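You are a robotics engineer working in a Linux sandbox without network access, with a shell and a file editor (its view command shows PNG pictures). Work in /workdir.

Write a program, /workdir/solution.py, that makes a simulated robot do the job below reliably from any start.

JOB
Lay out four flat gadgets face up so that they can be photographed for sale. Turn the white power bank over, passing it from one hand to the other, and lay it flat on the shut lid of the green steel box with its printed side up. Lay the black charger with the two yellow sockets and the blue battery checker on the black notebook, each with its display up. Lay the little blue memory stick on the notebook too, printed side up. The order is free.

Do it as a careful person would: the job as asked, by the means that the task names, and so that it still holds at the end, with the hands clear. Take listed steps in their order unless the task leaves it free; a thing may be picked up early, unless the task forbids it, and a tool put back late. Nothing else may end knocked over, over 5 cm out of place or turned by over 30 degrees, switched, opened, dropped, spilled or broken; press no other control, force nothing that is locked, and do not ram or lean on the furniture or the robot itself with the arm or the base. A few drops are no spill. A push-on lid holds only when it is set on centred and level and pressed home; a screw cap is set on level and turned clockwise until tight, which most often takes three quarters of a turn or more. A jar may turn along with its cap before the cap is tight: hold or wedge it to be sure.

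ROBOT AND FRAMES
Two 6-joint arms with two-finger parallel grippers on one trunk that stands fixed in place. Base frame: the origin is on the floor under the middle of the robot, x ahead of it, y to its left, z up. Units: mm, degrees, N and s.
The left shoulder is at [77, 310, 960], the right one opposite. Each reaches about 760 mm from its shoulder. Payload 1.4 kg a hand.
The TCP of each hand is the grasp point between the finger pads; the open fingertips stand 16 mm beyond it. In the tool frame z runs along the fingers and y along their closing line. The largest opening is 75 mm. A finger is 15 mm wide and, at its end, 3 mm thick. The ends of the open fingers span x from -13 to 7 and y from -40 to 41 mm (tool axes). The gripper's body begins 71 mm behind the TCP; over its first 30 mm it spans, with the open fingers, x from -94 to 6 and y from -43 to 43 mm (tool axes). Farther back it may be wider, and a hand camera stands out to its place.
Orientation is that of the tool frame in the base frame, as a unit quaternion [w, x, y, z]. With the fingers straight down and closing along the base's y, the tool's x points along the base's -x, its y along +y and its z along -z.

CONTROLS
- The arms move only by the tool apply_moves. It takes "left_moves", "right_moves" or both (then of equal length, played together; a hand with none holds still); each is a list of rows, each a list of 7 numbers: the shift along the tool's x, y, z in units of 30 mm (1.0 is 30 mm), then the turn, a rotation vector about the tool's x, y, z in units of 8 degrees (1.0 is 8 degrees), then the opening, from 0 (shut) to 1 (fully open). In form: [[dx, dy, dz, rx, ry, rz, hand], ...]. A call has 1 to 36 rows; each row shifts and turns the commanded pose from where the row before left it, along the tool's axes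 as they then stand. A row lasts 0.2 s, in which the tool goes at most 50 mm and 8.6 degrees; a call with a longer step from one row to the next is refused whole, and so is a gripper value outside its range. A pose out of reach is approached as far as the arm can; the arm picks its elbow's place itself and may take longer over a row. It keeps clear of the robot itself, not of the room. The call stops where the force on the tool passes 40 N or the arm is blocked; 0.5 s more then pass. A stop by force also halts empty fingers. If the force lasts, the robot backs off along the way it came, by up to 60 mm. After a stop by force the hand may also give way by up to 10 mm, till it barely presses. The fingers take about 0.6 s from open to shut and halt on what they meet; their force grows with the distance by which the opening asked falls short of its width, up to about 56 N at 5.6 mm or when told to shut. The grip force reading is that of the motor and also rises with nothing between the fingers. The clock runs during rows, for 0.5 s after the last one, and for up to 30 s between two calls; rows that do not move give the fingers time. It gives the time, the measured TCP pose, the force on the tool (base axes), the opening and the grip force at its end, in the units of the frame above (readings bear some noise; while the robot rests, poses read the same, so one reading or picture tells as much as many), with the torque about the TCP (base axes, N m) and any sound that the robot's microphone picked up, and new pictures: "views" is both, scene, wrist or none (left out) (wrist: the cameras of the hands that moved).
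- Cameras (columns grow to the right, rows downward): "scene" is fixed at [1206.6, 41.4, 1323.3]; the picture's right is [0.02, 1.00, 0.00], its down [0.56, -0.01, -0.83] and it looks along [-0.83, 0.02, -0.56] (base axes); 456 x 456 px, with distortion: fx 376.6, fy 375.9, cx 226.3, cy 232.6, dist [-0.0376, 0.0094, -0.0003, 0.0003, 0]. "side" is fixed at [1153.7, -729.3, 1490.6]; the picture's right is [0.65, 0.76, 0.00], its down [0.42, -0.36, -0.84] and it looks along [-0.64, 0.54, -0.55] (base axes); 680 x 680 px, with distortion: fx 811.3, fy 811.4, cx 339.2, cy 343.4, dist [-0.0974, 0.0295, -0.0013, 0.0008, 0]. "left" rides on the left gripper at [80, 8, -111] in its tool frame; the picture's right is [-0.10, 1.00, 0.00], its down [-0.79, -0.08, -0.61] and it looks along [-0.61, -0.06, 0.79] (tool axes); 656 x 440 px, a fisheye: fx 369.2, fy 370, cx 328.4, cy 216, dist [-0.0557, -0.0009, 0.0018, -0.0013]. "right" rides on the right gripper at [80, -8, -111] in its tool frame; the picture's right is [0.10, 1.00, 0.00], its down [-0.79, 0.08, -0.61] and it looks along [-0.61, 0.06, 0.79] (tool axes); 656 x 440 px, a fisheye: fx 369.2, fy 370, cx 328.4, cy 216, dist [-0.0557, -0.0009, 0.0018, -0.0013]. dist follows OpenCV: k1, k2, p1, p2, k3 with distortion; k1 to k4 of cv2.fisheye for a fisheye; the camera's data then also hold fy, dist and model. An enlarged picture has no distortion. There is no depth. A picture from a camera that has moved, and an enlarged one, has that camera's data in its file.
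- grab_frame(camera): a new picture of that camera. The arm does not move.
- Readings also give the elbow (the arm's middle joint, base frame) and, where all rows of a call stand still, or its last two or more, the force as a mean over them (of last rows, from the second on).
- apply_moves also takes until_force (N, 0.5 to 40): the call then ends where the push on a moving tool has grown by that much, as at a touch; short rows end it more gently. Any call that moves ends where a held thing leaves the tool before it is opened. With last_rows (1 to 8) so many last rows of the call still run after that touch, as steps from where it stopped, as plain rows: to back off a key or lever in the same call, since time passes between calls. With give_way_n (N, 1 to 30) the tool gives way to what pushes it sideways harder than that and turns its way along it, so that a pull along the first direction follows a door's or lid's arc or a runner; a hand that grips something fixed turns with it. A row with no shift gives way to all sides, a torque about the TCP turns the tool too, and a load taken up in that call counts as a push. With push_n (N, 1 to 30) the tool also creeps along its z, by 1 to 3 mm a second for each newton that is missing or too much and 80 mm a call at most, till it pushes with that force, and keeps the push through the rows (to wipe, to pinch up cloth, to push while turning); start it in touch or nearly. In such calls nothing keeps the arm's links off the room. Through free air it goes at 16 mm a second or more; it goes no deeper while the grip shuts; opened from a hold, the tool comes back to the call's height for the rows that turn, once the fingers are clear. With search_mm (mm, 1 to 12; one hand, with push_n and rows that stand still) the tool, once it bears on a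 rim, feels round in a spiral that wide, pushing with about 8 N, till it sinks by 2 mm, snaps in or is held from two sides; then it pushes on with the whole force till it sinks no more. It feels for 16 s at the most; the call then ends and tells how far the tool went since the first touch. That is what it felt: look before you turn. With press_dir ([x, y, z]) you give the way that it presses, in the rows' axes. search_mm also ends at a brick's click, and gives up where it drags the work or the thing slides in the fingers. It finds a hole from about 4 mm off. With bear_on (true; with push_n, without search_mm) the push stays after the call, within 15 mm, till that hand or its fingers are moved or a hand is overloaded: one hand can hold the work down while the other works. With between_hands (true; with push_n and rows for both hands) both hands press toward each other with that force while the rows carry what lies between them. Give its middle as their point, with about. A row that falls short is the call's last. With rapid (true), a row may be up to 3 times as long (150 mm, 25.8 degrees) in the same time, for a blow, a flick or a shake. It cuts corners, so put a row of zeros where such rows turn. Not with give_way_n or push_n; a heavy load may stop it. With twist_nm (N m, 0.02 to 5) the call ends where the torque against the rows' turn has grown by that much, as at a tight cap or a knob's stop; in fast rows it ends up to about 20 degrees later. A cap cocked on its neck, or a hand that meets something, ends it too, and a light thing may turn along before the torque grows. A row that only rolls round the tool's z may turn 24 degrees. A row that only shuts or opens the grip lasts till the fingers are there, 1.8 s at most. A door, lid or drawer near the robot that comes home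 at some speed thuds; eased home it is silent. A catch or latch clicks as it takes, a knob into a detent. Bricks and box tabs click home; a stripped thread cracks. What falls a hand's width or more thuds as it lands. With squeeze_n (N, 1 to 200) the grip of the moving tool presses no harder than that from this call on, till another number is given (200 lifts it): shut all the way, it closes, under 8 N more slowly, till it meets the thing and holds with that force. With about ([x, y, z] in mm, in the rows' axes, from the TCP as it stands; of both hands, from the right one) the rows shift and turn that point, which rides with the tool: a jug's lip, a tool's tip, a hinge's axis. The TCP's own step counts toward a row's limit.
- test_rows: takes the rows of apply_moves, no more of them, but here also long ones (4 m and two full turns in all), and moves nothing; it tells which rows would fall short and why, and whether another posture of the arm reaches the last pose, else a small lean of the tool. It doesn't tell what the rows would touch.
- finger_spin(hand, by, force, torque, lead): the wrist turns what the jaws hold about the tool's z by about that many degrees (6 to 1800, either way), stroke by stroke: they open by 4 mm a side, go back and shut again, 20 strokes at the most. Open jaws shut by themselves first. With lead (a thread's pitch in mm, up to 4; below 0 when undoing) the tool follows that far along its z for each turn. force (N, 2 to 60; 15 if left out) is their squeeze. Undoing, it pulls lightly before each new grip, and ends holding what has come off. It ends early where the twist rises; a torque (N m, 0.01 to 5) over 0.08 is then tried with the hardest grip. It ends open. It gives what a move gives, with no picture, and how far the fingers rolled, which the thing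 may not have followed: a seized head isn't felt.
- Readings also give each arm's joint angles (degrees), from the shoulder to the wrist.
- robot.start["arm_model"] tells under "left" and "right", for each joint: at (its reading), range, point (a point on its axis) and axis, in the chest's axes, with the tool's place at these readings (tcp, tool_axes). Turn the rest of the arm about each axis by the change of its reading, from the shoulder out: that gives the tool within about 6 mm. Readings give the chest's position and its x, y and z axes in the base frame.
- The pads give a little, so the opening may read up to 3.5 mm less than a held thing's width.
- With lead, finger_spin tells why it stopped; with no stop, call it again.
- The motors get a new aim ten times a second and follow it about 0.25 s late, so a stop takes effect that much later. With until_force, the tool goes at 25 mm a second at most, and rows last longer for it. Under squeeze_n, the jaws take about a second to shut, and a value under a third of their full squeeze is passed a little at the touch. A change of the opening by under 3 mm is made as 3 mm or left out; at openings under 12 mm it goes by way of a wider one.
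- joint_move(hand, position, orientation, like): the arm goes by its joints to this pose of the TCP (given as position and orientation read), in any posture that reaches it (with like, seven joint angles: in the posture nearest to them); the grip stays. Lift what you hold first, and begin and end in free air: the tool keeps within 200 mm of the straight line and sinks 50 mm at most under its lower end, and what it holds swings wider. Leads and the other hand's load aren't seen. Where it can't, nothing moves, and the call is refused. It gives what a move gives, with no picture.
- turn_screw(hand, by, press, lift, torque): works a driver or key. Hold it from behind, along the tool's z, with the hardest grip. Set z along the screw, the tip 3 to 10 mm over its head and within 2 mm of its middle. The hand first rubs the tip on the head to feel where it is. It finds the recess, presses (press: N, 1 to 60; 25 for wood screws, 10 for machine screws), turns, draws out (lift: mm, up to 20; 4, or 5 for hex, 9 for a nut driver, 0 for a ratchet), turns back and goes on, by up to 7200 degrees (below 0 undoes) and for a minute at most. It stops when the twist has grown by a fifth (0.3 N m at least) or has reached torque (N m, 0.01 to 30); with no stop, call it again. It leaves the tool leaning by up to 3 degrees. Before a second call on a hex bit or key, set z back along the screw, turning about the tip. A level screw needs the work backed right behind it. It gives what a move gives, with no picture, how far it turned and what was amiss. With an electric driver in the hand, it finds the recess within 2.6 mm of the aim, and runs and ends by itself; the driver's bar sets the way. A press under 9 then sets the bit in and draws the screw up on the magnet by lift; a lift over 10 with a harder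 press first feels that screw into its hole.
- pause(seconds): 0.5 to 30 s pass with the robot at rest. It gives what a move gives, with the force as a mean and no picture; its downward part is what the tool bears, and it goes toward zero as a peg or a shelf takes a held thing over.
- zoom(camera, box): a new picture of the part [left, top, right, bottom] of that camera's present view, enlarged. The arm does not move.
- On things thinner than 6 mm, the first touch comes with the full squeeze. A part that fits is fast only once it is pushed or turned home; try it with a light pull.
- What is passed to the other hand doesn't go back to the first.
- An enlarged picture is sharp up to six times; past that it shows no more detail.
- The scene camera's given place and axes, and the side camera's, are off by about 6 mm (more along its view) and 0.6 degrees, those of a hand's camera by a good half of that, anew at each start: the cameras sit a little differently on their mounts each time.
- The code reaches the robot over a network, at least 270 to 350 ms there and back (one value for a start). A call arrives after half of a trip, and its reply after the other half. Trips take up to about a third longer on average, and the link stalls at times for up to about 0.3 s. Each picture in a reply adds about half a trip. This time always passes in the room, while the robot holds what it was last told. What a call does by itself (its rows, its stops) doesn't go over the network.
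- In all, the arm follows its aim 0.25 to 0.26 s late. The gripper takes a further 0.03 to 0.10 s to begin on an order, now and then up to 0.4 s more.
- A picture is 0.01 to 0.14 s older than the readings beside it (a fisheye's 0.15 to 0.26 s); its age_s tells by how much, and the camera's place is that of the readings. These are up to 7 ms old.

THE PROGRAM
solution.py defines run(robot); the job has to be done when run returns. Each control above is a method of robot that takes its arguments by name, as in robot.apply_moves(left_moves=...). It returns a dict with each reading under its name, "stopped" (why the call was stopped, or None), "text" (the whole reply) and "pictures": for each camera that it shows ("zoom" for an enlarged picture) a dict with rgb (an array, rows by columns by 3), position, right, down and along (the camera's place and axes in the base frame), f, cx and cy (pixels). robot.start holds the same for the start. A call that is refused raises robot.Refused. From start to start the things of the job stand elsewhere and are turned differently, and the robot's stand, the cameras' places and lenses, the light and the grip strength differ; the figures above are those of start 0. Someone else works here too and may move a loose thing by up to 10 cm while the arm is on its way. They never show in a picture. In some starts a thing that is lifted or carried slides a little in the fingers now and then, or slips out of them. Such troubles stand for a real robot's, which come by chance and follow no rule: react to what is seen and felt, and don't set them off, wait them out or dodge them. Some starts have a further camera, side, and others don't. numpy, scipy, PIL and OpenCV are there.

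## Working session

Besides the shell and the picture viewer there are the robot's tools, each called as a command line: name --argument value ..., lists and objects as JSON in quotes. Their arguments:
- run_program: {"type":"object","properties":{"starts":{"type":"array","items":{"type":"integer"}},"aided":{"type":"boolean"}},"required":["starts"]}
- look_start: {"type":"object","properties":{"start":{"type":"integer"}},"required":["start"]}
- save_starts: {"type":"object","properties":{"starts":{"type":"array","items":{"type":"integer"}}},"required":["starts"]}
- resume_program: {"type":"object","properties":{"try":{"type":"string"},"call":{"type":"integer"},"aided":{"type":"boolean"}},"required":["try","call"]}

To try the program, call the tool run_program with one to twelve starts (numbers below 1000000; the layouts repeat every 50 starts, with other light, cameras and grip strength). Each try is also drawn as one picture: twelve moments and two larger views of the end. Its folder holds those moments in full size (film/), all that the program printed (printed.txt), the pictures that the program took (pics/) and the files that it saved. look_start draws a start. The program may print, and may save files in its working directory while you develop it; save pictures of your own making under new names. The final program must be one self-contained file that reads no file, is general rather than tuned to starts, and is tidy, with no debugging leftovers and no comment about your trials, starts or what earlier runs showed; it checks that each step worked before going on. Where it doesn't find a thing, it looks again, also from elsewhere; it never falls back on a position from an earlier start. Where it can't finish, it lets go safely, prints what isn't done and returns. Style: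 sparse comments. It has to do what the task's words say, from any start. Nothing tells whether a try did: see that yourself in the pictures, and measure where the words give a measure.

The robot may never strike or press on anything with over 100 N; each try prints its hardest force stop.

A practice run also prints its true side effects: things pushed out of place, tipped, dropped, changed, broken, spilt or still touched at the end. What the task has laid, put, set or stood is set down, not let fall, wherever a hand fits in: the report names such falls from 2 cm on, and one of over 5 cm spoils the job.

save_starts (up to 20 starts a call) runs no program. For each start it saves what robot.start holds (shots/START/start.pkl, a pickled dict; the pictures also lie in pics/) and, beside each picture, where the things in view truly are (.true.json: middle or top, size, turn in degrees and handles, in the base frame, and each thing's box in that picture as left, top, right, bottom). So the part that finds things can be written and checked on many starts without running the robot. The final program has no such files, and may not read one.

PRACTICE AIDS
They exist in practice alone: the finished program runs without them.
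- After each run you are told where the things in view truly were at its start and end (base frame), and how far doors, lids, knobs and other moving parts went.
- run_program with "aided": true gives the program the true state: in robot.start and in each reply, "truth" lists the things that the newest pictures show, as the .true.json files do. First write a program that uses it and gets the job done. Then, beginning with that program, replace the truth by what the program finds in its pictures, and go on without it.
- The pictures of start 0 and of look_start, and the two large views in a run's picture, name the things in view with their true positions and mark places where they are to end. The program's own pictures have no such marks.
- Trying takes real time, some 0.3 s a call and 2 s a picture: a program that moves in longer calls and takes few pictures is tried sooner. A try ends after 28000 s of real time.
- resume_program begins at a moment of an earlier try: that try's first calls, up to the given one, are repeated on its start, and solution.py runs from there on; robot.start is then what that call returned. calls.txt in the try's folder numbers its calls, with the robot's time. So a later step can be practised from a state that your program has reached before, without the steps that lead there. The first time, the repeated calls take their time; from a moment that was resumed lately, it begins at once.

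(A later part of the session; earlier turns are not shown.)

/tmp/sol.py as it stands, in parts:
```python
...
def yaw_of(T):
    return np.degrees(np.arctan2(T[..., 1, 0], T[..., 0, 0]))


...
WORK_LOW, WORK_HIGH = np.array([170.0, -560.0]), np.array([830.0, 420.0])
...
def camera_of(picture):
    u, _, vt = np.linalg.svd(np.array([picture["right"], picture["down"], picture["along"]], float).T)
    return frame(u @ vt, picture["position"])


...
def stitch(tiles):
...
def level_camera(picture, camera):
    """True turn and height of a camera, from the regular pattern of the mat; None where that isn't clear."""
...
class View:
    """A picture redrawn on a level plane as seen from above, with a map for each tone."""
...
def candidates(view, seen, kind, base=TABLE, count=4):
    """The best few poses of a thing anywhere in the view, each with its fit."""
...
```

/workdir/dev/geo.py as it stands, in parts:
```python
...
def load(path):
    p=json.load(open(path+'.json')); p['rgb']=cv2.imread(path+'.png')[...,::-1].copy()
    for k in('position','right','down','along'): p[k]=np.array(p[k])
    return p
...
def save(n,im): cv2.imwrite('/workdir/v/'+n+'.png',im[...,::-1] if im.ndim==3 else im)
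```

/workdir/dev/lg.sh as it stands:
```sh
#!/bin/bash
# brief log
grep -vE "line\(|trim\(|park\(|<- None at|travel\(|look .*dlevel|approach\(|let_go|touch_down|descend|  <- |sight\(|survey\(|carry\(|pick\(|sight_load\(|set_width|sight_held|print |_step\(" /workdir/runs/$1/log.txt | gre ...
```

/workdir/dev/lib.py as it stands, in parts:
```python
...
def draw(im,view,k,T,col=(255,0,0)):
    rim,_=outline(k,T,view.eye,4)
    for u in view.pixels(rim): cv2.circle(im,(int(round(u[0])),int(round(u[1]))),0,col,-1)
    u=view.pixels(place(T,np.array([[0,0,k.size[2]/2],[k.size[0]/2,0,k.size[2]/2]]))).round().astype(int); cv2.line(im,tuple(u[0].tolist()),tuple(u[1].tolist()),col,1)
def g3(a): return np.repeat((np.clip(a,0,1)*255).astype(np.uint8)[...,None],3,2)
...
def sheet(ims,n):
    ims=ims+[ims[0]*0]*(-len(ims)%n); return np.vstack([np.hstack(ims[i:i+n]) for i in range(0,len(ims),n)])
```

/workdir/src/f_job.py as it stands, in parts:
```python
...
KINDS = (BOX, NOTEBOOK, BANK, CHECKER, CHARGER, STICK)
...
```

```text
truly, at the start (base frame, mm): power bank middle [429.0, 92.0, 728.0], turned 87.0 degrees; battery box lid middle [419.0, 248.0, 792.0], turned to -0.0 degrees (shut 0.0, open 105.0); black dual charger middle [320.0, -337.0, 736.0], turned -15.0 degrees; notebook middle [575.0, -77.0, 726.0], turned -86.0 degrees; blue battery checker middle [363.0, -75.0, 729.0], turned 37.0 degrees; usb stick middle [469.0, -326.0, 724.0], turned 21.0 degrees; battery box catch middle [420.0, 167.0, 799.0], turned to 0.0 degrees (shut 0.0, open 90.0); dual charger current roller middle [360.0, -333.0, 751.0], turned to -0.0 degrees (shut 0.0, open 360.0); dual charger power inlet middle [346.0, -314.0, 734.0], slid to -0.0 (shut 0.0, open 0.0); dual charger start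 key middle [355.0, -352.0, 753.0], slid to -0.0 (shut 0.0, open 2.0); dual charger store key middle [353.0, -361.0, 753.0], slid to -0.0 (shut 0.0, open 2.0); battery checker socket middle [377.0, -95.0, 729.0], slid to -0.0 (shut 0.0, open 0.0); green steel battery box middle [420.0, 244.0, 757.0], turned 0.0 degrees; purple flight battery middle [601.0, 82.0, 733.0], turned -4.0 degrees; orange flight battery middle [601.0, 148.0, 733.0], turned 1.0 degrees; green flight battery middle [601.0, 212.0, 733.0], turned -2.0 degrees
truly, at the end (base frame, mm): power bank middle [418.0, 252.0, 801.0], turned -90.0 degrees; battery box lid middle [419.0, 248.0, 792.0], turned to -0.0 degrees (shut 0.0, open 105.0); black dual charger middle [512.0, -90.0, 749.0], turned -86.0 degrees; notebook middle [575.0, -77.0, 726.0], turned -86.0 degrees; blue battery checker middle [604.0, -104.0, 742.0], turned 4.0 degrees; usb stick middle [587.0, -42.0, 737.0], turned 4.0 degrees; battery box catch middle [420.0, 167.0, 799.0], turned to 0.0 degrees (shut 0.0, open 90.0); green steel battery box middle [420.0, 244.0, 757.0], turned 0.0 degrees; dual charger store key middle [499.0, -129.0, 766.0], slid to -0.0 (shut 0.0, open 2.0); kitchen scale middle [380.0, -550.0, 729.0], turned -90.0 degrees; dual charger start key middle [509.0, -128.0, 766.0], slid to -0.0 (shut 0.0, open 2.0); dual charger right socket middle [483.0, -105.0, 747.0], slid to -0.0 (shut 0.0, open 0.0); kitchen scale tare button middle [294.0, -605.0, 739.0], slid to -0.0 (shut 0.0, open 2.0); dual charger current roller middle [528.0, -127.0, 764.0], turned to -0.0 degrees (shut 0.0, open 360.0); dual charger left socket middle [482.0, -77.0, 747.0], slid to -0.0 (shut 0.0, open 0.0); dual charger power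 inlet middle [543.0, -107.0, 747.0], slid to -0.0 (shut 0.0, open 0.0)
truly, parts that move: battery box lid turns from 0 (shut) to 105 (open) degrees: -0 at the start, -0 to -0 on the way, -0 at the end; battery box catch turns from 0 (shut) to 90 (open) degrees: 0 at the start, 0 to 0 on the way, 0 at the end; dual charger current roller turns from 0 (shut) to 360 (open) degrees: -0 at the start, -0 to -0 on the way, -0 at the end; dual charger power inlet slides from 0 (shut) to 0 (open) mm: -0 at the start, -0 to -0 on the way, -0 at the end; dual charger start key slides from 0 (shut) to 2 (open) mm: -0 at the start, -0 to -0 on the way, -0 at the end; dual charger store key slides from 0 (shut) to 2 (open) mm: -0 at the start, -0 to -0 on the way, -0 at the end; battery checker socket slides from 0 (shut) to 0 (open) mm: -0 at the start, -0 to 0.3 on the way, -0 at the end; kitchen scale tare button slides from 0 (shut) to 2 (open) mm: -0 at the start, -0 to -0 on the way, -0 at the end
Done: all four things lie in their places.
calls 153 t 237

start 173: the program ran to its end; ended at 426 s after 254 calls; force stops 0; side effects: none; picture: runs/022_start173/film.png
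truly, at the start (base frame, mm): power bank middle [479.0, 142.0, 728.0], turned 87.0 degrees; battery box lid middle [469.0, 298.0, 792.0], turned to -0.0 degrees (shut 0.0, open 105.0); black dual charger middle [412.0, -117.0, 736.0], turned 116.0 degrees; notebook middle [668.0, -68.0, 726.0], turned -90.0 degrees; blue battery checker middle [377.0, 74.0, 729.0], turned 46.0 degrees; usb stick middle [450.0, -287.0, 724.0], turned -105.0 degrees; battery box catch middle [470.0, 217.0, 799.0], turned to 0.0 degrees (shut 0.0, open 90.0); green steel battery box middle [470.0, 294.0, 757.0], turned 0.0 degrees; battery checker socket middle [394.0, 57.0, 729.0], slid to -0.0 (shut 0.0, open 0.0); dual charger current roller middle [383.0, -89.0, 751.0], turned to -0.0 degrees (shut 0.0, open 360.0); dual charger start key middle [400.0, -81.0, 753.0], slid to -0.0 (shut 0.0, open 2.0); dual charger right socket middle [433.0, -92.0, 734.0], slid to -0.0 (shut 0.0, open 0.0); dual charger left socket middle [445.0, -117.0, 734.0], slid to -0.0 (shut 0.0, open 0.0); orange flight battery middle [651.0, 198.0, 733.0], turned 1.0 degrees; purple flight battery middle [651.0, 132.0, 733.0], turned -4.0 degrees; green flight battery middle [651.0, 262.0, 733.0], turned -2.0 degrees
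truly, at the end (base frame, mm): power bank middle [471.0, 306.0, 801.0], turned -90.0 degrees; battery box lid middle [470.0, 300.0, 792.0], turned to -0.0 degrees (shut 0.0, open 105.0); black dual charger middle [412.0, -117.0, 736.0], turned 116.0 degrees; notebook middle [668.0, -68.0, 726.0], turned -90.0 degrees; blue battery checker middle [377.0, 74.0, 729.0], turned 46.0 degrees; usb stick middle [450.0, -287.0, 724.0], turned -105.0 degrees; battery box catch middle [471.0, 219.0, 799.0], turned to 0.0 degrees (shut 0.0, open 90.0); green steel battery box middle [471.0, 296.0, 757.0], turned 0.0 degrees; dual charger power inlet middle [377.0, -112.0, 734.0], slid to -0.0 (shut 0.0, open 0.0); dual charger current roller middle [383.0, -89.0, 751.0], turned to -0.0 degrees (shut 0.0, open 360.0); dual charger start key middle [400.0, -81.0, 753.0], slid to -0.0 (shut 0.0, open 2.0); kitchen scale tare button middle [344.0, -555.0, 739.0], slid to -0.0 (shut 0.0, open 2.0); dual charger store key middle [409.0, -76.0, 753.0], slid to -0.0 (shut 0.0, open 2.0); kitchen scale middle [430.0, -500.0, 729.0], turned -90.0 degrees; dual charger left socket middle [445.0, -117.0, 734.0], slid to -0.0 (shut 0.0, open 0.0); battery checker socket middle [394.0, 57.0, 729.0], slid to -0.0 (shut 0.0, open 0.0)
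truly, parts that move: battery box lid turns from 0 (shut) to 105 (open) degrees: -0 at the start, -0 to -0 on the way, -0 at the end; battery box catch turns from 0 (shut) to 90 (open) degrees: 0 at the start, 0 to 0 on the way, 0 at the end; battery checker socket slides from 0 (shut) to 0 (open) mm: -0 at the start, -0 to -0 on the way, -0 at the end; dual charger current roller turns from 0 (shut) to 360 (open) degrees: -0 at the start, -0 to -0 on the way, -0 at the end; dual charger start key slides from 0 (shut) to 2 (open) mm: -0 at the start, -0 to -0 on the way, -0 at the end; dual charger right socket slides from 0 (shut) to 0 (open) mm: -0 at the start, -0 to -0 on the way, -0 at the end; dual charger left socket slides from 0 (shut) to 0 (open) mm: -0 at the start, -0 to -0 on the way, -0 at the end; kitchen scale tare button slides from 0 (shut) to 2 (open) mm: -0 at the start, -0 to -0 on the way, -0 at the end
Setback: the fingers don't get round the power bank
Not done: the notebook wasn't found
calls 254 t 424

start 174: the program ran to its end; ended at 290 s after 178 calls; force stops 0; side effects: none; picture: runs/022_start174/film.png
truly, at the start (base frame, mm): power bank middle [429.0, 142.0, 728.0], turned 87.0 degrees; battery box lid middle [419.0, 298.0, 792.0], turned to -0.0 degrees (shut 0.0, open 105.0); black dual charger middle [355.0, -156.0, 736.0], turned -36.0 degrees; notebook middle [524.0, 0.0, 726.0], turned -92.0 degrees; blue battery checker middle [354.0, 71.0, 729.0], turned 172.0 degrees; usb stick middle [444.0, -349.0, 724.0], turned -76.0 degrees; battery box catch middle [420.0, 217.0, 799.0], turned to 0.0 degrees (shut 0.0, open 90.0); battery checker socket middle [358.0, 95.0, 729.0], slid to -0.0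 (shut 0.0, open 0.0); dual charger start key middle [382.0, -183.0, 753.0], slid to -0.0 (shut 0.0, open 2.0); dual charger current roller middle [394.0, -167.0, 751.0], turned to -0.0 degrees (shut 0.0, open 360.0); dual charger store key middle [377.0, -191.0, 753.0], slid to -0.0 (shut 0.0, open 2.0); dual charger power inlet middle [388.0, -144.0, 734.0], slid to -0.0 (shut 0.0, open 0.0); green steel battery box middle [420.0, 294.0, 757.0], turned 0.0 degrees; purple flight battery middle [601.0, 132.0, 733.0], turned -4.0 degrees; orange flight battery middle [601.0, 198.0, 733.0], turned 1.0 degrees; green flight battery middle [601.0, 262.0, 733.0], turned -2.0 degrees
truly, at the end (base frame, mm): power bank middle [428.0, 303.0, 801.0], turned -89.0 degrees; battery box lid middle [419.0, 298.0, 792.0], turned to -0.0 degrees (shut 0.0, open 105.0); black dual charger middle [557.0, 21.0, 749.0], turned -3.0 degrees; notebook middle [524.0, 2.0, 726.0], turned -93.0 degrees; blue battery checker middle [455.0, 17.0, 742.0], turned 87.0 degrees; usb stick middle [503.0, -54.0, 737.0], turned -3.0 degrees; battery box catch middle [420.0, 217.0, 799.0], turned to 0.0 degrees (shut 0.0, open 90.0); green steel battery box middle [420.0, 294.0, 757.0], turned 0.0 degrees; kitchen scale middle [380.0, -500.0, 729.0], turned -90.0 degrees; kitchen scale tare button middle [294.0, -555.0, 739.0], slid to -0.0 (shut 0.0, open 2.0); green flight battery middle [601.0, 262.0, 733.0], turned -2.0 degrees; blue flight battery middle [601.0, 328.0, 733.0], turned 3.0 degrees; battery checker socket middle [479.0, 15.0, 742.0], slid to -0.0 (shut 0.0, open 0.0); orange flight battery middle [601.0, 198.0, 733.0], turned 1.0 degrees
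truly, parts that move: battery box lid turns from 0 (shut) to 105 (open) degrees: -0 at the start, -0 to -0 on the way, -0 at the end; battery box catch turns from 0 (shut) to 90 (open) degrees: 0 at the start, 0 to 0 on the way, 0 at the end; battery checker socket slides from 0 (shut) to 0 (open) mm: -0 at the start, -0 to 0.3 on the way, -0 at the end; dual charger start key slides from 0 (shut) to 2 (open) mm: -0 at the start, -0 to -0 on the way, -0 at the end; dual charger current roller turns from 0 (shut) to 360 (open) degrees: -0 at the start, -0 to -0 on the way, -0 at the end; dual charger store key slides from 0 (shut) to 2 (open) mm: -0 at the start, -0 to -0 on the way, -0 at the end; dual charger power inlet slides from 0 (shut) to 0 (open) mm: -0 at the start, -0 to -0 on the way, -0 at the end; kitchen scale tare button slides from 0 (shut) to 2 (open) mm: -0 at the start, -0 to -0 on the way, -0 at the end
Setback: the right arm was stopped: stopped in row 6 (right hand): the held thing left the tool; the commanded pose is now the measured one
Done: all four things lie in their places.
calls 178 t 285

start 175: the program ran to its end; ended at 260 s after 168 calls; force stops 0; side effects: none; picture: runs/022_start175/film.png
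truly, at the start (base frame, mm): power bank middle [479.0, 42.0, 728.0], turned 87.0 degrees; battery box lid middle [469.0, 198.0, 792.0], turned to -0.0 degrees (shut 0.0, open 105.0); black dual charger middle [343.0, -178.0, 736.0], turned 80.0 degrees; notebook middle [639.0, -144.0, 726.0], turned 102.0 degrees; blue battery checker middle [394.0, -63.0, 729.0], turned 168.0 degrees; usb stick middle [401.0, -376.0, 724.0], turned 88.0 degrees; dual charger store key middle [364.0, -143.0, 753.0], slid to -0.0 (shut 0.0, open 2.0); dual charger start key middle [355.0, -142.0, 753.0], slid to -0.0 (shut 0.0, open 2.0); dual charger right socket middle [374.0, -170.0, 734.0], slid to -0.0 (shut 0.0, open 0.0); dual charger current roller middle [336.0, -138.0, 751.0], turned to -0.0 degrees (shut 0.0, open 360.0); dual charger power inlet middle [317.0, -154.0, 734.0], slid to -0.0 (shut 0.0, open 0.0); battery checker socket middle [399.0, -39.0, 729.0], slid to -0.0 (shut 0.0, open 0.0); steel parts dish middle [655.0, -335.0, 741.0], turned -90.0 degrees; green steel battery box middle [470.0, 194.0, 757.0], turned 0.0 degrees; lid middle [635.0, 580.0, 930.0], turned -90.0 degrees; mug middle [635.0, 460.0, 767.0], turned 30.0 degrees
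truly, at the end (base frame, mm): power bank middle [467.0, 205.0, 801.0], turned -88.0 degrees; battery box lid middle [469.0, 198.0, 792.0], turned to -0.0 degrees (shut 0.0, open 105.0); black dual charger middle [606.0, -184.0, 749.0], turned 12.0 degrees; notebook middle [639.0, -144.0, 726.0], turned 102.0 degrees; blue battery checker middle [661.0, -100.0, 742.0], turned -168.0 degrees; usb stick middle [577.0, -112.0, 737.0], turned 12.0 degrees; battery box catch middle [470.0, 117.0, 799.0], turned to 0.0 degrees (shut 0.0, open 90.0); green steel battery box middle [470.0, 194.0, 757.0], turned 0.0 degrees; kitchen scale middle [430.0, -600.0, 729.0], turned -90.0 degrees; kitchen scale tare button middle [344.0, -655.0, 739.0], slid to -0.0 (shut 0.0, open 2.0)
truly, parts that move: battery box lid turns from 0 (shut) to 105 (open) degrees: -0 at the start, -0 to -0 on the way, -0 at the end; dual charger store key slides from 0 (shut) to 2 (open) mm: -0 at the start, -0 to -0 on the way, -0 at the end; dual charger start key slides from 0 (shut) to 2 (open) mm: -0 at the start, -0 to -0 on the way, -0 at the end; dual charger right socket slides from 0 (shut) to 0 (open) mm: -0 at the start, -0 to 0.3 on the way, -0 at the end; dual charger current roller turns from 0 (shut) to 360 (open) degrees: -0 at the start, -0 to -0 on the way, -0 at the end; dual charger power inlet slides from 0 (shut) to 0 (open) mm: -0 at the start, -0 to -0 on the way, -0 at the end; battery checker socket slides from 0 (shut) to 0 (open) mm: -0 at the start, -0 to 0.3 on the way, -0 at the end; battery box catch turns from 0 (shut) to 90 (open) degrees: 0 at the start, 0 to 0 on the way, 0 at the end
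Done: all four things lie in their places.
calls 168 t 254

start 176: the program ran to its end; ended at 243 s after 141 calls; force stops 0; side effects: none; picture: runs/022_start176/film.png
truly, at the start (base frame, mm): power bank middle [479.0, 142.0, 728.0], turned 87.0 degrees; battery box lid middle [469.0, 298.0, 792.0], turned to -0.0 degrees (shut 0.0, open 105.0); black dual charger middle [482.0, -116.0, 736.0], turned -19.0 degrees; notebook middle [682.0, -25.0, 726.0], turned -95.0 degrees; blue battery checker middle [424.0, 63.0, 729.0], turned -7.0 degrees; usb stick middle [538.0, -259.0, 724.0], turned -45.0 degrees; battery box catch middle [470.0, 217.0, 799.0], turned to 0.0 degrees (shut 0.0, open 90.0); battery checker socket middle [421.0, 39.0, 729.0], slid to -0.0 (shut 0.0, open 0.0); green steel battery box middle [470.0, 294.0, 757.0], turned 0.0 degrees; dual charger left socket middle [459.0, -139.0, 734.0], slid to -0.0 (shut 0.0, open 0.0); dual charger right socket middle [485.0, -148.0, 734.0], slid to -0.0 (shut 0.0, open 0.0); dual charger current roller middle [522.0, -115.0, 751.0], turned to -0.0 degrees (shut 0.0, open 360.0); dual charger power inlet middle [510.0, -95.0, 734.0], slid to -0.0 (shut 0.0, open 0.0); purple flight battery middle [651.0, 132.0, 733.0], turned -4.0 degrees; orange flight battery middle [651.0, 198.0, 733.0], turned 1.0 degrees; green flight battery middle [651.0, 262.0, 733.0], turned -2.0 degrees
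truly, at the end (base frame, mm): power bank middle [467.0, 304.0, 801.0], turned -89.0 degrees; battery box lid middle [469.0, 298.0, 792.0], turned to -0.0 degrees (shut 0.0, open 105.0); black dual charger middle [686.0, -68.0, 749.0], turned -5.0 degrees; notebook middle [682.0, -25.0, 726.0], turned -95.0 degrees; blue battery checker middle [634.0, 16.0, 742.0], turned -5.0 degrees; usb stick middle [588.0, -53.0, 737.0], turned 85.0 degrees; battery box catch middle [470.0, 217.0, 799.0], turned to 0.0 degrees (shut 0.0, open 90.0); green steel battery box middle [470.0, 294.0, 757.0], turned 0.0 degrees; kitchen scale tare button middle [344.0, -555.0, 739.0], slid to -0.0 (shut 0.0, open 2.0); kitchen scale middle [430.0, -500.0, 729.0], turned -90.0 degrees
truly, parts that move: battery box lid turns from 0 (shut) to 105 (open) degrees: -0 at the start, -0 to -0 on the way, -0 at the end; battery box catch turns from 0 (shut) to 90 (open) degrees: 0 at the start, 0 to 0 on the way, 0 at the end; battery checker socket slides from 0 (shut) to 0 (open) mm: -0 at the start, -0 to 0.3 on the way, -0 at the end; dual charger left socket slides from 0 (shut) to 0 (open) mm: -0 at the start, -0 to -0 on the way, -0 at the end; dual charger right socket slides from 0 (shut) to 0 (open) mm: -0 at the start, -0 to -0 on the way, -0 at the end; dual charger current roller turns from 0 (shut) to 360 (open) degrees: -0 at the start, -0 to -0 on the way, -0 at the end; dual charger power inlet slides from 0 (shut) to 0 (open) mm: -0 at the start, -0 to -0 on the way, -0 at the end; kitchen scale tare button slides from 0 (shut) to 2 (open) mm: -0 at the start, -0 to -0 on the way, -0 at the end
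Done: all four things lie in their places.
calls 141 t 239

start 177: the program ran to its end; ended at 247 s after 158 calls; force stops 0; side effects: none; picture: runs/022_start177/film.png
truly, at the start (base frame, mm): power bank middle [379.0, 42.0, 728.0], turned 87.0 degrees; battery box lid middle [369.0, 198.0, 792.0], turned to -0.0 degrees (shut 0.0, open 105.0); black dual charger middle [260.0, -301.0, 736.0], turned 137.0 degrees; notebook middle [599.0, -155.0, 726.0], turned 95.0 degrees; blue battery checker middle [292.0, -179.0, 729.0], turned -121.0 degrees; usb stick middle [387.0, -306.0, 724.0], turned 130.0 degrees; battery box catch middle [370.0, 117.0, 799.0], turned to 0.0 degrees (shut 0.0, open 90.0); dual charger store key middle [242.0, -264.0, 753.0], slid to -0.0 (shut 0.0, open 2.0); dual charger start key middle [236.0, -271.0, 753.0], slid to -0.0 (shut 0.0, open 2.0); dual charger right socket middle [270.0, -270.0, 734.0], slid to -0.0 (shut 0.0, open 0.0); dual charger left socket middle [291.0, -289.0, 734.0], slid to -0.0 (shut 0.0, open 0.0); dual charger current roller middle [223.0, -285.0, 751.0], turned to -0.0 degrees (shut 0.0, open 360.0); battery checker socket middle [271.0, -166.0, 729.0], slid to -0.0 (shut 0.0, open 0.0); green steel battery box middle [370.0, 194.0, 757.0], turned 0.0 degrees; purple flight battery middle [551.0, 32.0, 733.0], turned -4.0 degrees; orange flight battery middle [551.0, 98.0, 733.0], turned 1.0 degrees
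truly, at the end (base frame, mm): power bank middle [368.0, 203.0, 801.0], turned -89.0 degrees; battery box lid middle [369.0, 198.0, 792.0], turned to -0.0 degrees (shut 0.0, open 105.0); black dual charger middle [536.0, -150.0, 749.0], turned 95.0 degrees; notebook middle [599.0, -155.0, 726.0], turned 95.0 degrees; blue battery checker middle [629.0, -145.0, 742.0], turned -175.0 degrees; usb stick middle [622.0, -198.0, 737.0], turned -176.0 degrees; battery box catch middle [370.0, 117.0, 799.0], turned to 0.0 degrees (shut 0.0, open 90.0); green steel battery box middle [370.0, 194.0, 757.0], turned 0.0 degrees; sponge middle [535.0, 350.0, 736.0]; dual charger power inlet middle [505.0, -133.0, 747.0], slid to -0.0 (shut 0.0, open 0.0); mug middle [535.0, 460.0, 767.0], turned 30.0 degrees; blue flight battery middle [551.0, 228.0, 733.0], turned 3.0 degrees; kitchen scale middle [330.0, -600.0, 729.0], turned -90.0 degrees; dual charger current roller middle [519.0, -113.0, 764.0], turned to -0.0 degrees (shut 0.0, open 360.0); steel parts dish middle [555.0, -335.0, 741.0], turned -90.0 degrees; dual charger start key middle [539.0, -111.0, 766.0], slid to -0.0 (shut 0.0, open 2.0)
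truly, parts that move: battery box lid turns from 0 (shut) to 105 (open) degrees: -0 at the start, -0 to -0 on the way, -0 at the end; battery box catch turns from 0 (shut) to 90 (open) degrees: 0 at the start, 0 to 0 on the way, 0 at the end; dual charger store key slides from 0 (shut) to 2 (open) mm: -0 at the start, -0 to -0 on the way, -0 at the end; dual charger start key slides from 0 (shut) to 2 (open) mm: -0 at the start, -0 to -0 on the way, -0 at the end; dual charger right socket slides from 0 (shut) to 0 (open) mm: -0 at the start, -0 to 0.3 on the way, -0 at the end; dual charger left socket slides from 0 (shut) to 0 (open) mm: -0 at the start, -0 to 0.3 on the way, -0 at the end; dual charger current roller turns from 0 (shut) to 360 (open) degrees: -0 at the start, -0 to -0 on the way, -0 at the end; battery checker socket slides from 0 (shut) to 0 (open) mm: -0 at the start, -0 to 0.3 on the way, -0 at the end
Setback: the checker was moved
Done: all four things lie in their places.
calls 158 t 243
```

```bash
cd /workdir; dev/lg.sh 022_start170 220 | sed -n '/slide\|pass_over/,$p' | head -50; grep -n "pass_over(" -B22 -A12 runs/022_start170/log.txt | cut -c1-200 | tail -45; echo; dev/lg.sh 022_start173 200 | head -40
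```

```text
87 plan_slide((right), power bank) -> (right, <425.7 57.7 752.0 az-60.0 t-0.0 r0.0>, [  0. -30.   0.]) 
87 slide(power bank, right, <425.7 57.7 752.0 az-60.0 t-0.0 r0.0>, [  0. -30.   0.])
89 settle power bank [425.7 57.7 728.0 y17.0] -> ([426.6 59.8 728.0 y16.9], 0.96)
91 settle power bank [425.7 57.7 728.0 y16.9] -> ([425.7 58.1 728.0 y17.1], 0.77)
108 settle power bank [429.8 29.2 728.0 y20.5] -> ([429.6 28.4 728.0 y20.5], 0.97)
110 settle power bank [429.8 29.2 728.0 y20.5] -> ([431.1 28.7 728.0 y20.5], 0.95)
114 pass_over(power bank)
114 plan_pass(power bank, right, ([-25.6  -0.   -9.5] [ 31.3   0.  177.3]), left, <14.2 0.0 10.1 az-0.0 t-25.0 r0.0>) -> ([400. -60. 950.] [-89.4  11.8  11.8]) 
115 STOPPED stopped in row 18 (right hand): the held thing left the tool; the commanded pose is now the measured one
115 !! travel: Setback the right arm was stopped: stopped in row 18 (right hand): the held thing left the tool; the commanded pose is now the measured one
115 !! pass_over: Setback the right arm was stopped: stopped in row 18 (right hand): the held thing left the tool; the commanded pose is now the measured one
115 recover()
125 settle power bank [429.8 29.2 728.0 y20.5] -> ([426.0 17.8 728.0 y24.9], 0.00)
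127 plan_slide((right), power bank) -> None 
127 bring_in_reach(right, power bank, <-55.0 0.0 9.0 az-0.0 t-40.0 r0.0>)
127 !! bring_in_reach: Setback the right hand can't get at the power bank
127 recover()
133 settle power bank [231.6 404.1 728.0 y89.8] -> ([231.6 404.1 728.0 y89.8], 0.69)
135 plan_slide((right), power bank) -> None 
135 bring_in_reach(right, power bank, <-55.0 0.0 9.0 az-0.0 t-40.0 r0.0>)
135 !! bring_in_reach: Setback the right hand can't get at the power bank
135 recover()
141 settle power bank [231.6 404.1 728.0 y89.8] -> ([231.6 404.1 728.0 y89.8], 0.70)
143 plan_slide((right), power bank) -> None 
143 bring_in_reach(right, power bank, <-55.0 0.0 9.0 az-0.0 t-40.0 r0.0>)
143 !! bring_in_reach: Setback the right hand can't get at the power bank
143 recover()
149 settle power bank [231.6 404.1 728.0 y89.8] -> ([231.6 404.1 728.0 y89.8], 0.70)
151 plan_slide((right), power bank) -> None 
151 bring_in_reach(right, power bank, <-55.0 0.0 9.0 az-0.0 t-40.0 r0.0>)
151 !! bring_in_reach: Setback the right hand can't get at the power bank
151 recover()
157 settle power bank [231.6 404.1 728.0 y89.8] -> ([231.6 404.1 728.0 y89.8], 0.70)
159 plan_slide((right), power bank) -> None 
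159 bring_in_reach(right, power bank, <-55.0 0.0 9.0 az-0.0 t-40.0 r0.0>)
159 !! bring_in_reach: Setback the right hand can't get at the power bank
159 recover()
165 settle power bank [231.6 404.1 728.0 y89.8] -> ([231.6 404.1 728.0 y89.8], 0.70)
167 plan_slide((right), power bank) -> None 
167 bring_in_reach(right, power bank, <-55.0 0.0 9.0 az-0.0 t-40.0 r0.0>)
167 !! bring_in_reach: Setback the right hand can't get at the power bank
167 recover()
173 settle power bank [231.6 404.1 728.0 y89.8] -> ([231.6 404.1 728.0 y89.8], 0.70)
175 plan_slide((right), power bank) -> None 
175 bring_in_reach(right, power bank, <-55.0 0.0 9.0 az-0.0 t-40.0 r0.0>)
175 !! bring_in_reach: Setback the right hand can't get at the power bank
175 recover()
181 settle power bank [231.6 404.1 728.0 y89.8] -> ([231.6 404.1 728.0 y89.8], 0.70)
183 plan_slide((right), power bank) -> None 
183 bring_in_reach(right, power bank, <-55.0 0.0 9.0 az-0.0 t-40.0 r0.0>)
196- 106  159.6   bank_step()
197- 106  159.6     pick(right, power bank, <-26.2 0.0 10.2 az-0.0 t-20.0 r0.0>)
198- 106  159.6       approach(right, power bank, <-26.2 0.0 10.2 az-0.0 t-20.0 r0.0>, 75, (3, 1.00, 3, 1.20, 1.20, 1.20))
199- 106  159.6         travel(right, <398.3 17.4 799.9 az20.5 t-20.0 r0.0>, 75)
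200- 107  168.0           <- None at <402.6 17.5 800.6 az20.3 t-20.3 r0.2> w75.0 F[-4.1 -5.2  0.7]
201- 107  168.0         sight(right, power bank, False)
202- 108  168.0           look right dlevel [ 0.4 -0.6  0.2 -0. ]
203- 108  168.0           settle power bank [429.8 29.2 728.0 y20.5] -> ([429.6 28.4 728.0 y20.5], 0.97)
204- 108  168.0           print power bank True 0.003
205- 108  168.0           <- 0.00 [429.8 29.2 728.0 y20.5] hand <402.6 17.4 800.1 az20.2 t-19.9 r-0.3> res [-0.4 -1.2 -2.1 -0.7  0.  -0. ]
206- 109  171.7         line(right, <405.3 20.0 759.0 az20.5 t-20.0 r0.0>, 12) -> None at <403.6 18.5 757.7 az20.7 t-19.3 r-0.3> w75.0 F[-2.3 -0.6  0.9]
207- 109  171.7         trim(right, <405.3 20.0 759.0 az20.5 t-20.0 r0.0>, [3.  1.  3.  1.2 1.2 1.2], 4) -> None [-2.5  0.9 -0.5 -0.2 -0.7  0.3]
208- 109  171.7         sight(right, power bank, True)
209- 110  171.7           look right dlevel [-0.2 -0.1 -0.1  0.3]
210- 110  171.7           settle power bank [429.8 29.2 728.0 y20.5] -> ([431.1 28.7 728.0 y20.5], 0.95)
211- 110  171.7           <- 0.00 [429.8 29.2 728.0 y20.5] hand <403.1 19.7 757.5 az21.0 t-19.4 r-0.5> res [-0.9  0.2 -1.8 -0.7 -0.1  0.3]
212- 110  171.7         <- <405.3 20.0 738.2 az20.5 t-20.0 r0.0> 
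213- 110  171.7       descend(right, <405.3 20.0 738.2 az20.5 t-20.0 r0.0>)
214- 111  175.2         line(right, <405.3 20.0 738.2 az20.5 t-20.0 r0.0>, 5) -> None at <405.7 20.4 737.6 az20.6 t-19.9 r-0.2> w75.0 F[0.3 0.4 1.6]
215- 111  175.2         <- True at <405.7 20.4 737.6 az20.6 t-19.9 r-0.2> w75.0 F[0.3 0.4 1.6]
216- 112  176.9       set_width(right, 0) -> None at <405.8 20.1 737.5 az20.5 t-19.8 r-0.0> w67.5 F[-1.4  0.   3.4]
217- 113  178.9       line(right, <405.8 20.1 759.5 az20.5 t-19.8 r-0.0>, 6) -> None at <408.1 22.2 758.9 az20.4 t-19.6 r0.2> w67.5 F[ 4.7  4.7 -5.3]
218: 114  178.9     pass_over(power bank)
219- 114  178.9       plan_pass(power bank, right, ([-25.6  -0.   -9.5] [ 31.3   0.  177.3]), left, <14.2 0.0 10.1 az-0.0 t-25.0 r0.0>) -> ([400. -60. 950.] [-89.4  11.8  11.8]) 
220- 114  178.9       travel(right, ([375.2 -69.5 956.6] [ 37.5 124.7 119.1]))
221- 115  185.3         STOPPED stopped in row 18 (right hand): the held thing left the tool; the commanded pose is now the measured one
222- 115  185.3         !! travel: Setback the right arm was stopped: stopped in row 18 (right hand): the held thing left the tool; the commanded pose is now the measured one
223- 115  185.3       !! pass_over: Setback the right arm was stopped: stopped in row 18 (right hand): the held thing left the tool; the commanded pose is now the measured one
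224- 115  185.3     !! bank_step: Setback the right arm was stopped: stopped in row 18 (right hand): the held thing left the tool; the commanded pose is now the measured one
225- 115  185.3   recover()
226- 116  187.2     set_width(right, 75.00) -> None at ([376.5 -69.  963.2] [ 35.2 123.3 119.6]) w74.5 F[ 0.1 -0.1 -0.1]
227- 117  188.6     set_width(right, 75.00) -> None at ([376.5 -69.1 963.2] [ 35.2 123.3 119.6]) w74.5 F[-0.2 -0.9  0.1]
228- 118  190.5     line(right, ([366.6 -97.3 980.2] [ 35.2 123.3 119.6])) -> None at ([365.6 -97.2 979.8] [ 35.2 123.2 119.5]) w74.5 F[ 3.2  1.7 -2.4]
229- 118  190.5     travel(right, <225.0 -300.0 975.0 az-0.0 t-8.0 r0.0>, 75.00)
230- 119  195.2       <- None at <224.1 -299.9 973.9 az0.1 t-7.5 r0.1> w74.5 F[-4.3 -2.1 -2.8]

8 register(left)
9 settle charger [413.0 -109.8 736.5 y116.0] -> ([415.0 -116.1 736.5 y116.4], 0.85)
9 settle memory stick [452.0 -274.6 724.5 y-105.3] -> ([456.0 -282.2 724.5 y-102.6], 0.31)
9 settle checker [377.5 82.6 729.0 y45.6] -> ([378.8 77.5 729.0 y45.6], 1.00)
9 register(right)
10 settle charger [413.0 -109.8 736.5 y116.0] -> ([385.8 -104.8 736.5 y116.6], 0.33)
10 settle memory stick [452.0 -274.6 724.5 y-105.3] -> ([446.2 -278.2 724.5 y-105.8], 0.97)
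10 settle checker [377.5 82.6 729.0 y45.6] -> ([370.5 77.2 729.0 y45.6], 0.71)
10 search((box, notebook))
44 settle power bank [479.9 150.7 728.0 y-2.8] -> ([477.0 155.5 728.0 y-2.8], 0.93)
46 settle power bank [479.9 150.7 728.0 y-2.8] -> ([481.8 149.1 728.0 y-2.9], 0.92)
52 settle power bank [479.9 150.7 728.0 y-2.9] -> ([479.8 152.2 728.0 y-2.9], 0.91)
54 settle power bank [479.9 150.7 728.0 y-2.9] -> ([479.3 150.6 728.0 y-2.9], 0.93)
59 settle power bank [479.9 150.7 728.0 y-2.9] -> ([479.9 150.1 728.0 y-2.8], 0.93)
62 settle power bank [479.9 150.7 728.0 y-2.8] -> ([481.5 150.2 728.0 y-2.9], 0.92)
68 settle power bank [479.9 150.7 728.0 y-2.9] -> ([481.8 150.9 728.0 y-2.9], 0.93)
71 recover()
80 settle box [512.0 349.2 756.5 y90.0] -> ([513.1 348.6 756.5 y90.0], 0.27)
80 search((box, notebook))
115 plan_slide((right), power bank) -> (right, <477.7 142.3 752.1 az75.0 t-34.0 r0.0>, [ 30. -30.   0.]) 
115 slide(power bank, right, <477.7 142.3 752.1 az75.0 t-34.0 r0.0>, [ 30. -30.   0.])
117 settle power bank [479.9 150.4 728.0 y-2.4] -> ([478.8 148.4 728.0 y-2.6], 0.92)
120 settle power bank [479.9 150.4 728.0 y-2.6] -> ([480.0 149.4 728.0 y-2.6], 0.81)
132 settle box [473.8 314.5 756.5 y0.3] -> ([473.5 310.6 756.5 y-0.3], 0.73)
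132 search((notebook))
166 settle power bank [512.0 131.9 728.0 y-2.2] -> ([513.2 136.5 728.0 y-2.2], 0.93)
172 settle power bank [512.0 131.9 728.0 y-2.2] -> ([513.2 127.9 728.0 y-2.1], 0.92)
175 settle power bank [512.0 131.9 728.0 y-2.1] -> ([513.5 131.3 728.0 y-2.2], 0.93)
181 settle power bank [512.0 131.9 728.0 y-2.2] -> ([511.4 132.7 728.0 y-1.9], 0.88)
184 settle power bank [512.0 131.9 728.0 y-1.9] -> ([511.1 132.4 728.0 y-1.8], 0.93)
188 pass_over(power bank)
188 plan_pass(power bank, right, ([-28.2  -0.   -8.4] [ 52.6   0.  172.1]), left, <14.2 0.0 10.1 az-0.0 t-25.0 r0.0>) -> ([440. -60. 850.] [-87.8  23.5  23.5]) 
191 held [-3.4 -1.2  2.5 -0.1 -0.  -0.6] 0.96
191 take_over(power bank, ([437.4 -58.  852. ] [-88.1  23.2  23. ]), <14.2 0.0 10.1 az-0.0 t-25.0 r0.0>)
193 held [ 2.1  0.6 -0.1 -0.1  0.1 -0.1] 0.80
197 held [ 0.6 -0.8  0.   0.   0.   0.1] 0.87
199 held [ 0.5 -0.3  1.1 -0.  -0.   0. ] 0.83
205 lay(left, [473.5 315.6 802.0 y-0.3], box)
207 follow_support(left, box)
208 settle box [473.5 310.6 756.5 y-0.3] -> ([473.1 310.4 756.5 y-0.2], 0.56)
```

View /workdir/runs/022_start170/film.png

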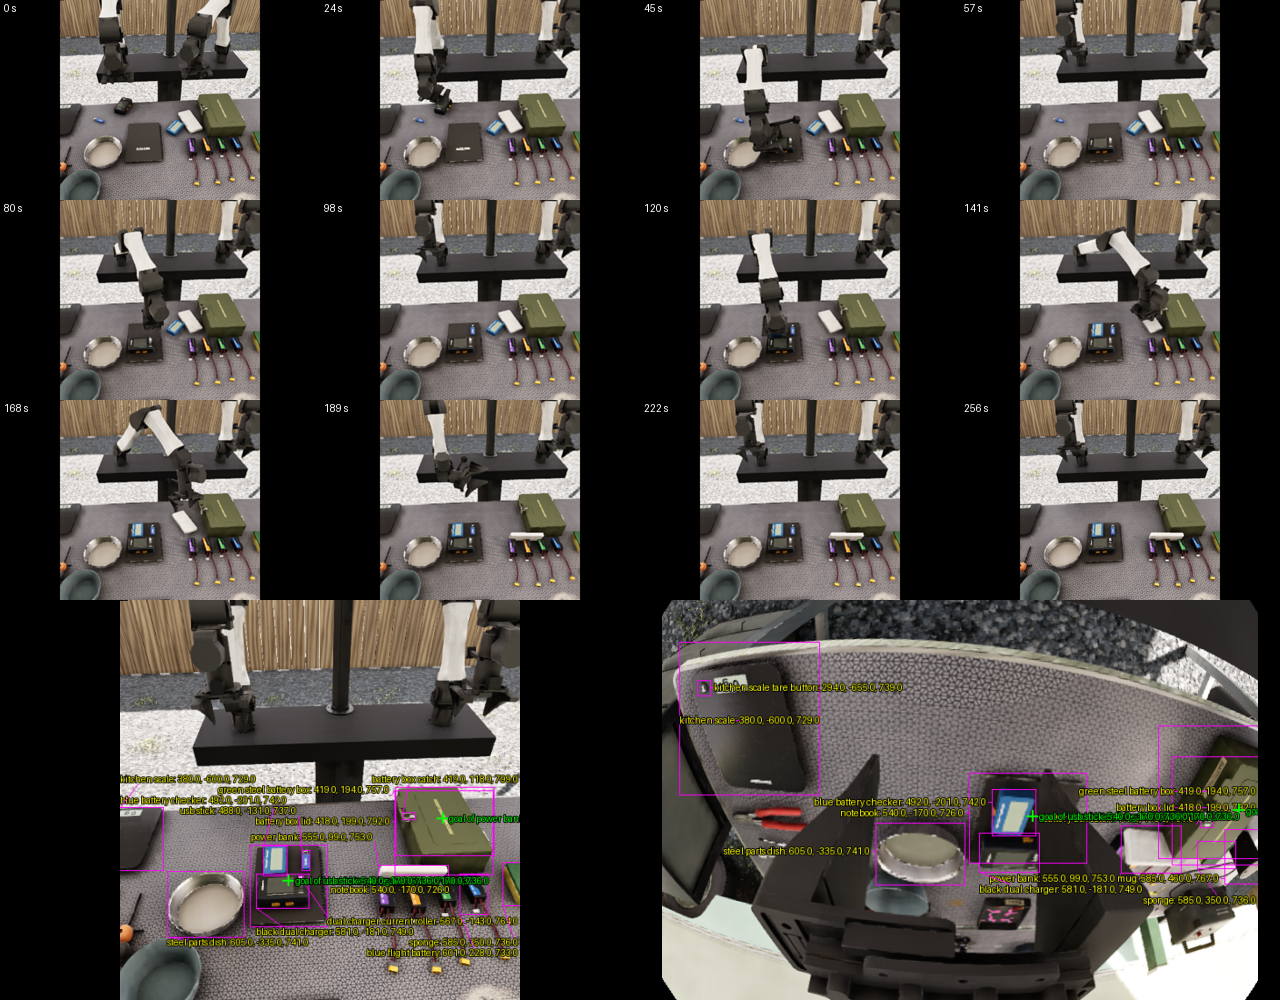

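```bash
cd /workdir/dev && cat > sv.py <<'EOF'
from lib import *
def firstview(run,skip=0):
    fs=sorted(glob.glob(run+'/pics/*_zoom.png')); 
    sc=load(glob.glob(run+'/pics/*_scene.png')[0][:-4]) if glob.glob(run+'/pics/*_scene.png') else None
    ts=[load(f[:-4]) for f in fs]; f0=ts[0]['f']
    tiles=[]; 
    for t in ts[skip:]:
        if abs(t['f']-f0)>1 or any(abs(t['cx']-u['cx'])+abs(t['cy']-u['cy'])<1 for u in tiles): break
        tiles.append(t)
    p=stitch(tiles); cam=level_camera(p,camera_of(tiles[0]))
    return p,cam,tiles
if __name__=='__main__':
    run=glob.glob('/workdir/runs/%s_start%s'%tuple(sys.argv[1].split('/')))[0]
    p,cam,tiles=firstview(run); print(len(tiles),cam is not None)
    cam=camera_of(tiles[0]) if cam is None else cam
    v=View(p,cam,WORK_LOW-[60,0],WORK_HIGH,1.0); im=v.rgb.copy()
    for k in KINDS:
        c=candidates(v,v.seen,k); print(k.name,[(np.round(T[:2,3]),round(float(yaw_of(T))),round(f,2)) for T,f in c[:3]])
        if c: draw(im,v,k,c[0][0])
    s=lambda a:cv2.resize(a,None,fx=.66,fy=.66,interpolation=cv2.INTER_AREA)
    save('a',sheet([s(im),s(g3(v.tones['plain'])),s(g3(v.tones['green'])),s(g3(v.tones['mat']))],2))
EOF
python3 sv.py 022/173; grep -c . ../runs/022_start173/log.txt; grep -h -B3 "STOPPED" ../runs/0[12]*/log.txt | grep -E "travel\(|lay\(|plan_pass|STOPPED" | cut -c1-150 | tail -60
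```

```text
1 True
box [(array([435., 347.]), 89, 0.49), (array([469., 219.]), 178, 0.48), (array([535., 331.]), 73, 0.46)]
notebook [(array([246., -83.]), -90, 0.39), (array([197., 131.]), -172, 0.36), (array([209.,   4.]), 39, 0.33)]
power bank [(array([480., 151.]), -3, 0.89), (array([515., 149.]), -2, 0.53), (array([448., 152.]), -2, 0.48)]
checker [(array([377.,  83.]), 46, 1.11), (array([254., 340.]), 99, 0.25), (array([409., 258.]), 3, 0.24)]
charger [(array([ 413., -110.]), 116, 1.14), (array([235.,  16.]), 8, 0.44), (array([260., 293.]), 88, 0.24)]
memory stick []
474
  70  113.5     lay(right, [620.2 -108.1 742.0 y179.8], notebook)
  70  113.5       travel(right, <615.2 -108.1 780.5 az-0.2 t-27.0 r0.0>)
  71  115.9         STOPPED stopped in row 6 (right hand): the held thing left the tool; the commanded pose is now the measured one
  77  124.8           STOPPED stopped in row 1 (right hand): the force on the tool passed its limit at 40 N (the readings are from after the stop); th
 254  353.4       plan_pass(power bank, right, <-26.2 0.0 9.2 az-0.0 t-27.0 r0.0>, left, ([ 13.3  -0.  -10.1] [ 39.    0.  175.7])) -> ([ 400. -100.  
 254  353.4       travel(right, ([ 374.7 -109.2  916.8] [ 43.6 121.  113.5]))
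 255  355.9         STOPPED stopped in row 6 (right hand): the held thing left the tool; the commanded pose is now the measured one
  65  113.0           STOPPED stopped in row 2 (right hand): the force on the tool passed its limit at 40 N (the readings are from after the stop); th
 210  351.2       plan_pass(power bank, right, <-29.1 0.0 9.7 az-0.0 t-34.0 r0.0>, left, ([ 13.3  -0.  -10.1] [ 39.    0.  175.7])) -> ([ 440. -100.  
 210  351.2       travel(right, ([ 411.9 -109.7  897.5] [ 49.2 117.  107.9]))
 211  355.8         STOPPED stopped in row 17 (right hand): the held thing left the tool; the commanded pose is now the measured one
 284  478.6       plan_pass(power bank, right, <-26.9 0.0 10.8 az-0.0 t-20.0 r0.0>, left, ([ 13.3  -0.  -10.1] [ 39.    0.  175.7])) -> ([400. -60. 91
 284  478.6       travel(right, ([374.  -70.8 917. ] [ 37.5 124.7 119.1]))
 285  485.0         STOPPED stopped in row 25 (right hand): the held thing left the tool; the commanded pose is now the measured one
  47   74.8           STOPPED stopped in row 1 (right hand): the held thing left the tool; the commanded pose is now the measured one
  68  107.2         STOPPED stopped in row 6 (right hand): the held thing left the tool; the commanded pose is now the measured one
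 108  168.2     lay(right, [456.0 -171.2 742.0 y109.6], notebook)
 108  168.2       travel(right, <448.8 -151.2 795.7 az109.6 t-20.0 r0.0>)
 109  170.9         STOPPED stopped in row 4 (right hand): the held thing left the tool; the commanded pose is now the measured one
 172  270.2       plan_pass(power bank, right, <-24.6 0.0 10.3 az-0.0 t-10.0 r0.0>, left, ([ 13.3  -0.  -10.1] [ 39.    0.  175.7])) -> ([360.  20. 95
 172  270.2       travel(right, ([336.2   9.7 956.4] [ -27.  -124.7 -121.9]))
 173  273.3         STOPPED stopped in row 8 (right hand): the held thing left the tool; the commanded pose is now the measured one
 158  250.2         STOPPED stopped in row 1 (left hand): the force on the tool passed its limit at 40 N (the readings are from after the stop); the c
 115  186.2         STOPPED stopped in row 6 (right hand): the held thing left the tool; the commanded pose is now the measured one
 121  193.1       plan_pass(power bank, right, <-28.6 0.0 9.4 az-0.0 t-34.0 r0.0>, left, ([ 13.3  -0.  -10.1] [ 39.    0.  175.7])) -> ([ 480. -100.  
 121  193.1       travel(right, ([ 452.4 -109.4  897.4] [ 49.2 117.  107.9]))
 122  197.9         STOPPED stopped in row 13 (right hand): the held thing left the tool; the commanded pose is now the measured one
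 186  297.1     lay(left, [368.1 260.7 802.0 y179.9], box)
 186  297.1       travel(left, <320.6 260.8 849.7 az-0.1 t-30.0 r0.0>)
 187  302.7         STOPPED stopped in row 22 (left hand): the held thing left the tool; the commanded pose is now the measured one
 190  310.6         STOPPED stopped in row 1 (left hand): the force on the tool passed its limit at 40 N (the readings are from after the stop); the c
  20   32.5     lay(right, [577.9 -47.5 749.5 y-6.9], notebook)
  20   32.5       travel(right, <573.9 -47.0 784.1 az-6.9 t-27.0 r0.0>)
  21   35.4         STOPPED stopped in row 5 (right hand): the held thing left the tool; the commanded pose is now the measured one
 140  217.1       plan_pass(power bank, right, ([-28.6  -0.   -9.3] [ -52.6   -0.  -172.1]), left, <14.2 0.0 10.1 az-0.0 t-25.0 r0.0>) -> ([ 400. -140
 140  217.1       travel(right, ([ 372.4 -149.3  937.4] [ 49.2 117.  107.9]))
 141  221.8         STOPPED stopped in row 13 (right hand): the held thing left the tool; the commanded pose is now the measured one
 114  178.9       plan_pass(power bank, right, ([-25.6  -0.   -9.5] [ 31.3   0.  177.3]), left, <14.2 0.0 10.1 az-0.0 t-25.0 r0.0>) -> ([400. -60. 950
 114  178.9       travel(right, ([375.2 -69.5 956.6] [ 37.5 124.7 119.1]))
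 115  185.3         STOPPED stopped in row 18 (right hand): the held thing left the tool; the commanded pose is now the measured one
  48   75.3     lay(right, [466.1 16.5 742.0 y-92.5], notebook)
  48   75.3       travel(right, <464.7 -14.0 779.2 az87.5 t-10.0 r0.0>)
  49   78.6         STOPPED stopped in row 6 (right hand): the held thing left the tool; the commanded pose is now the measured one
```

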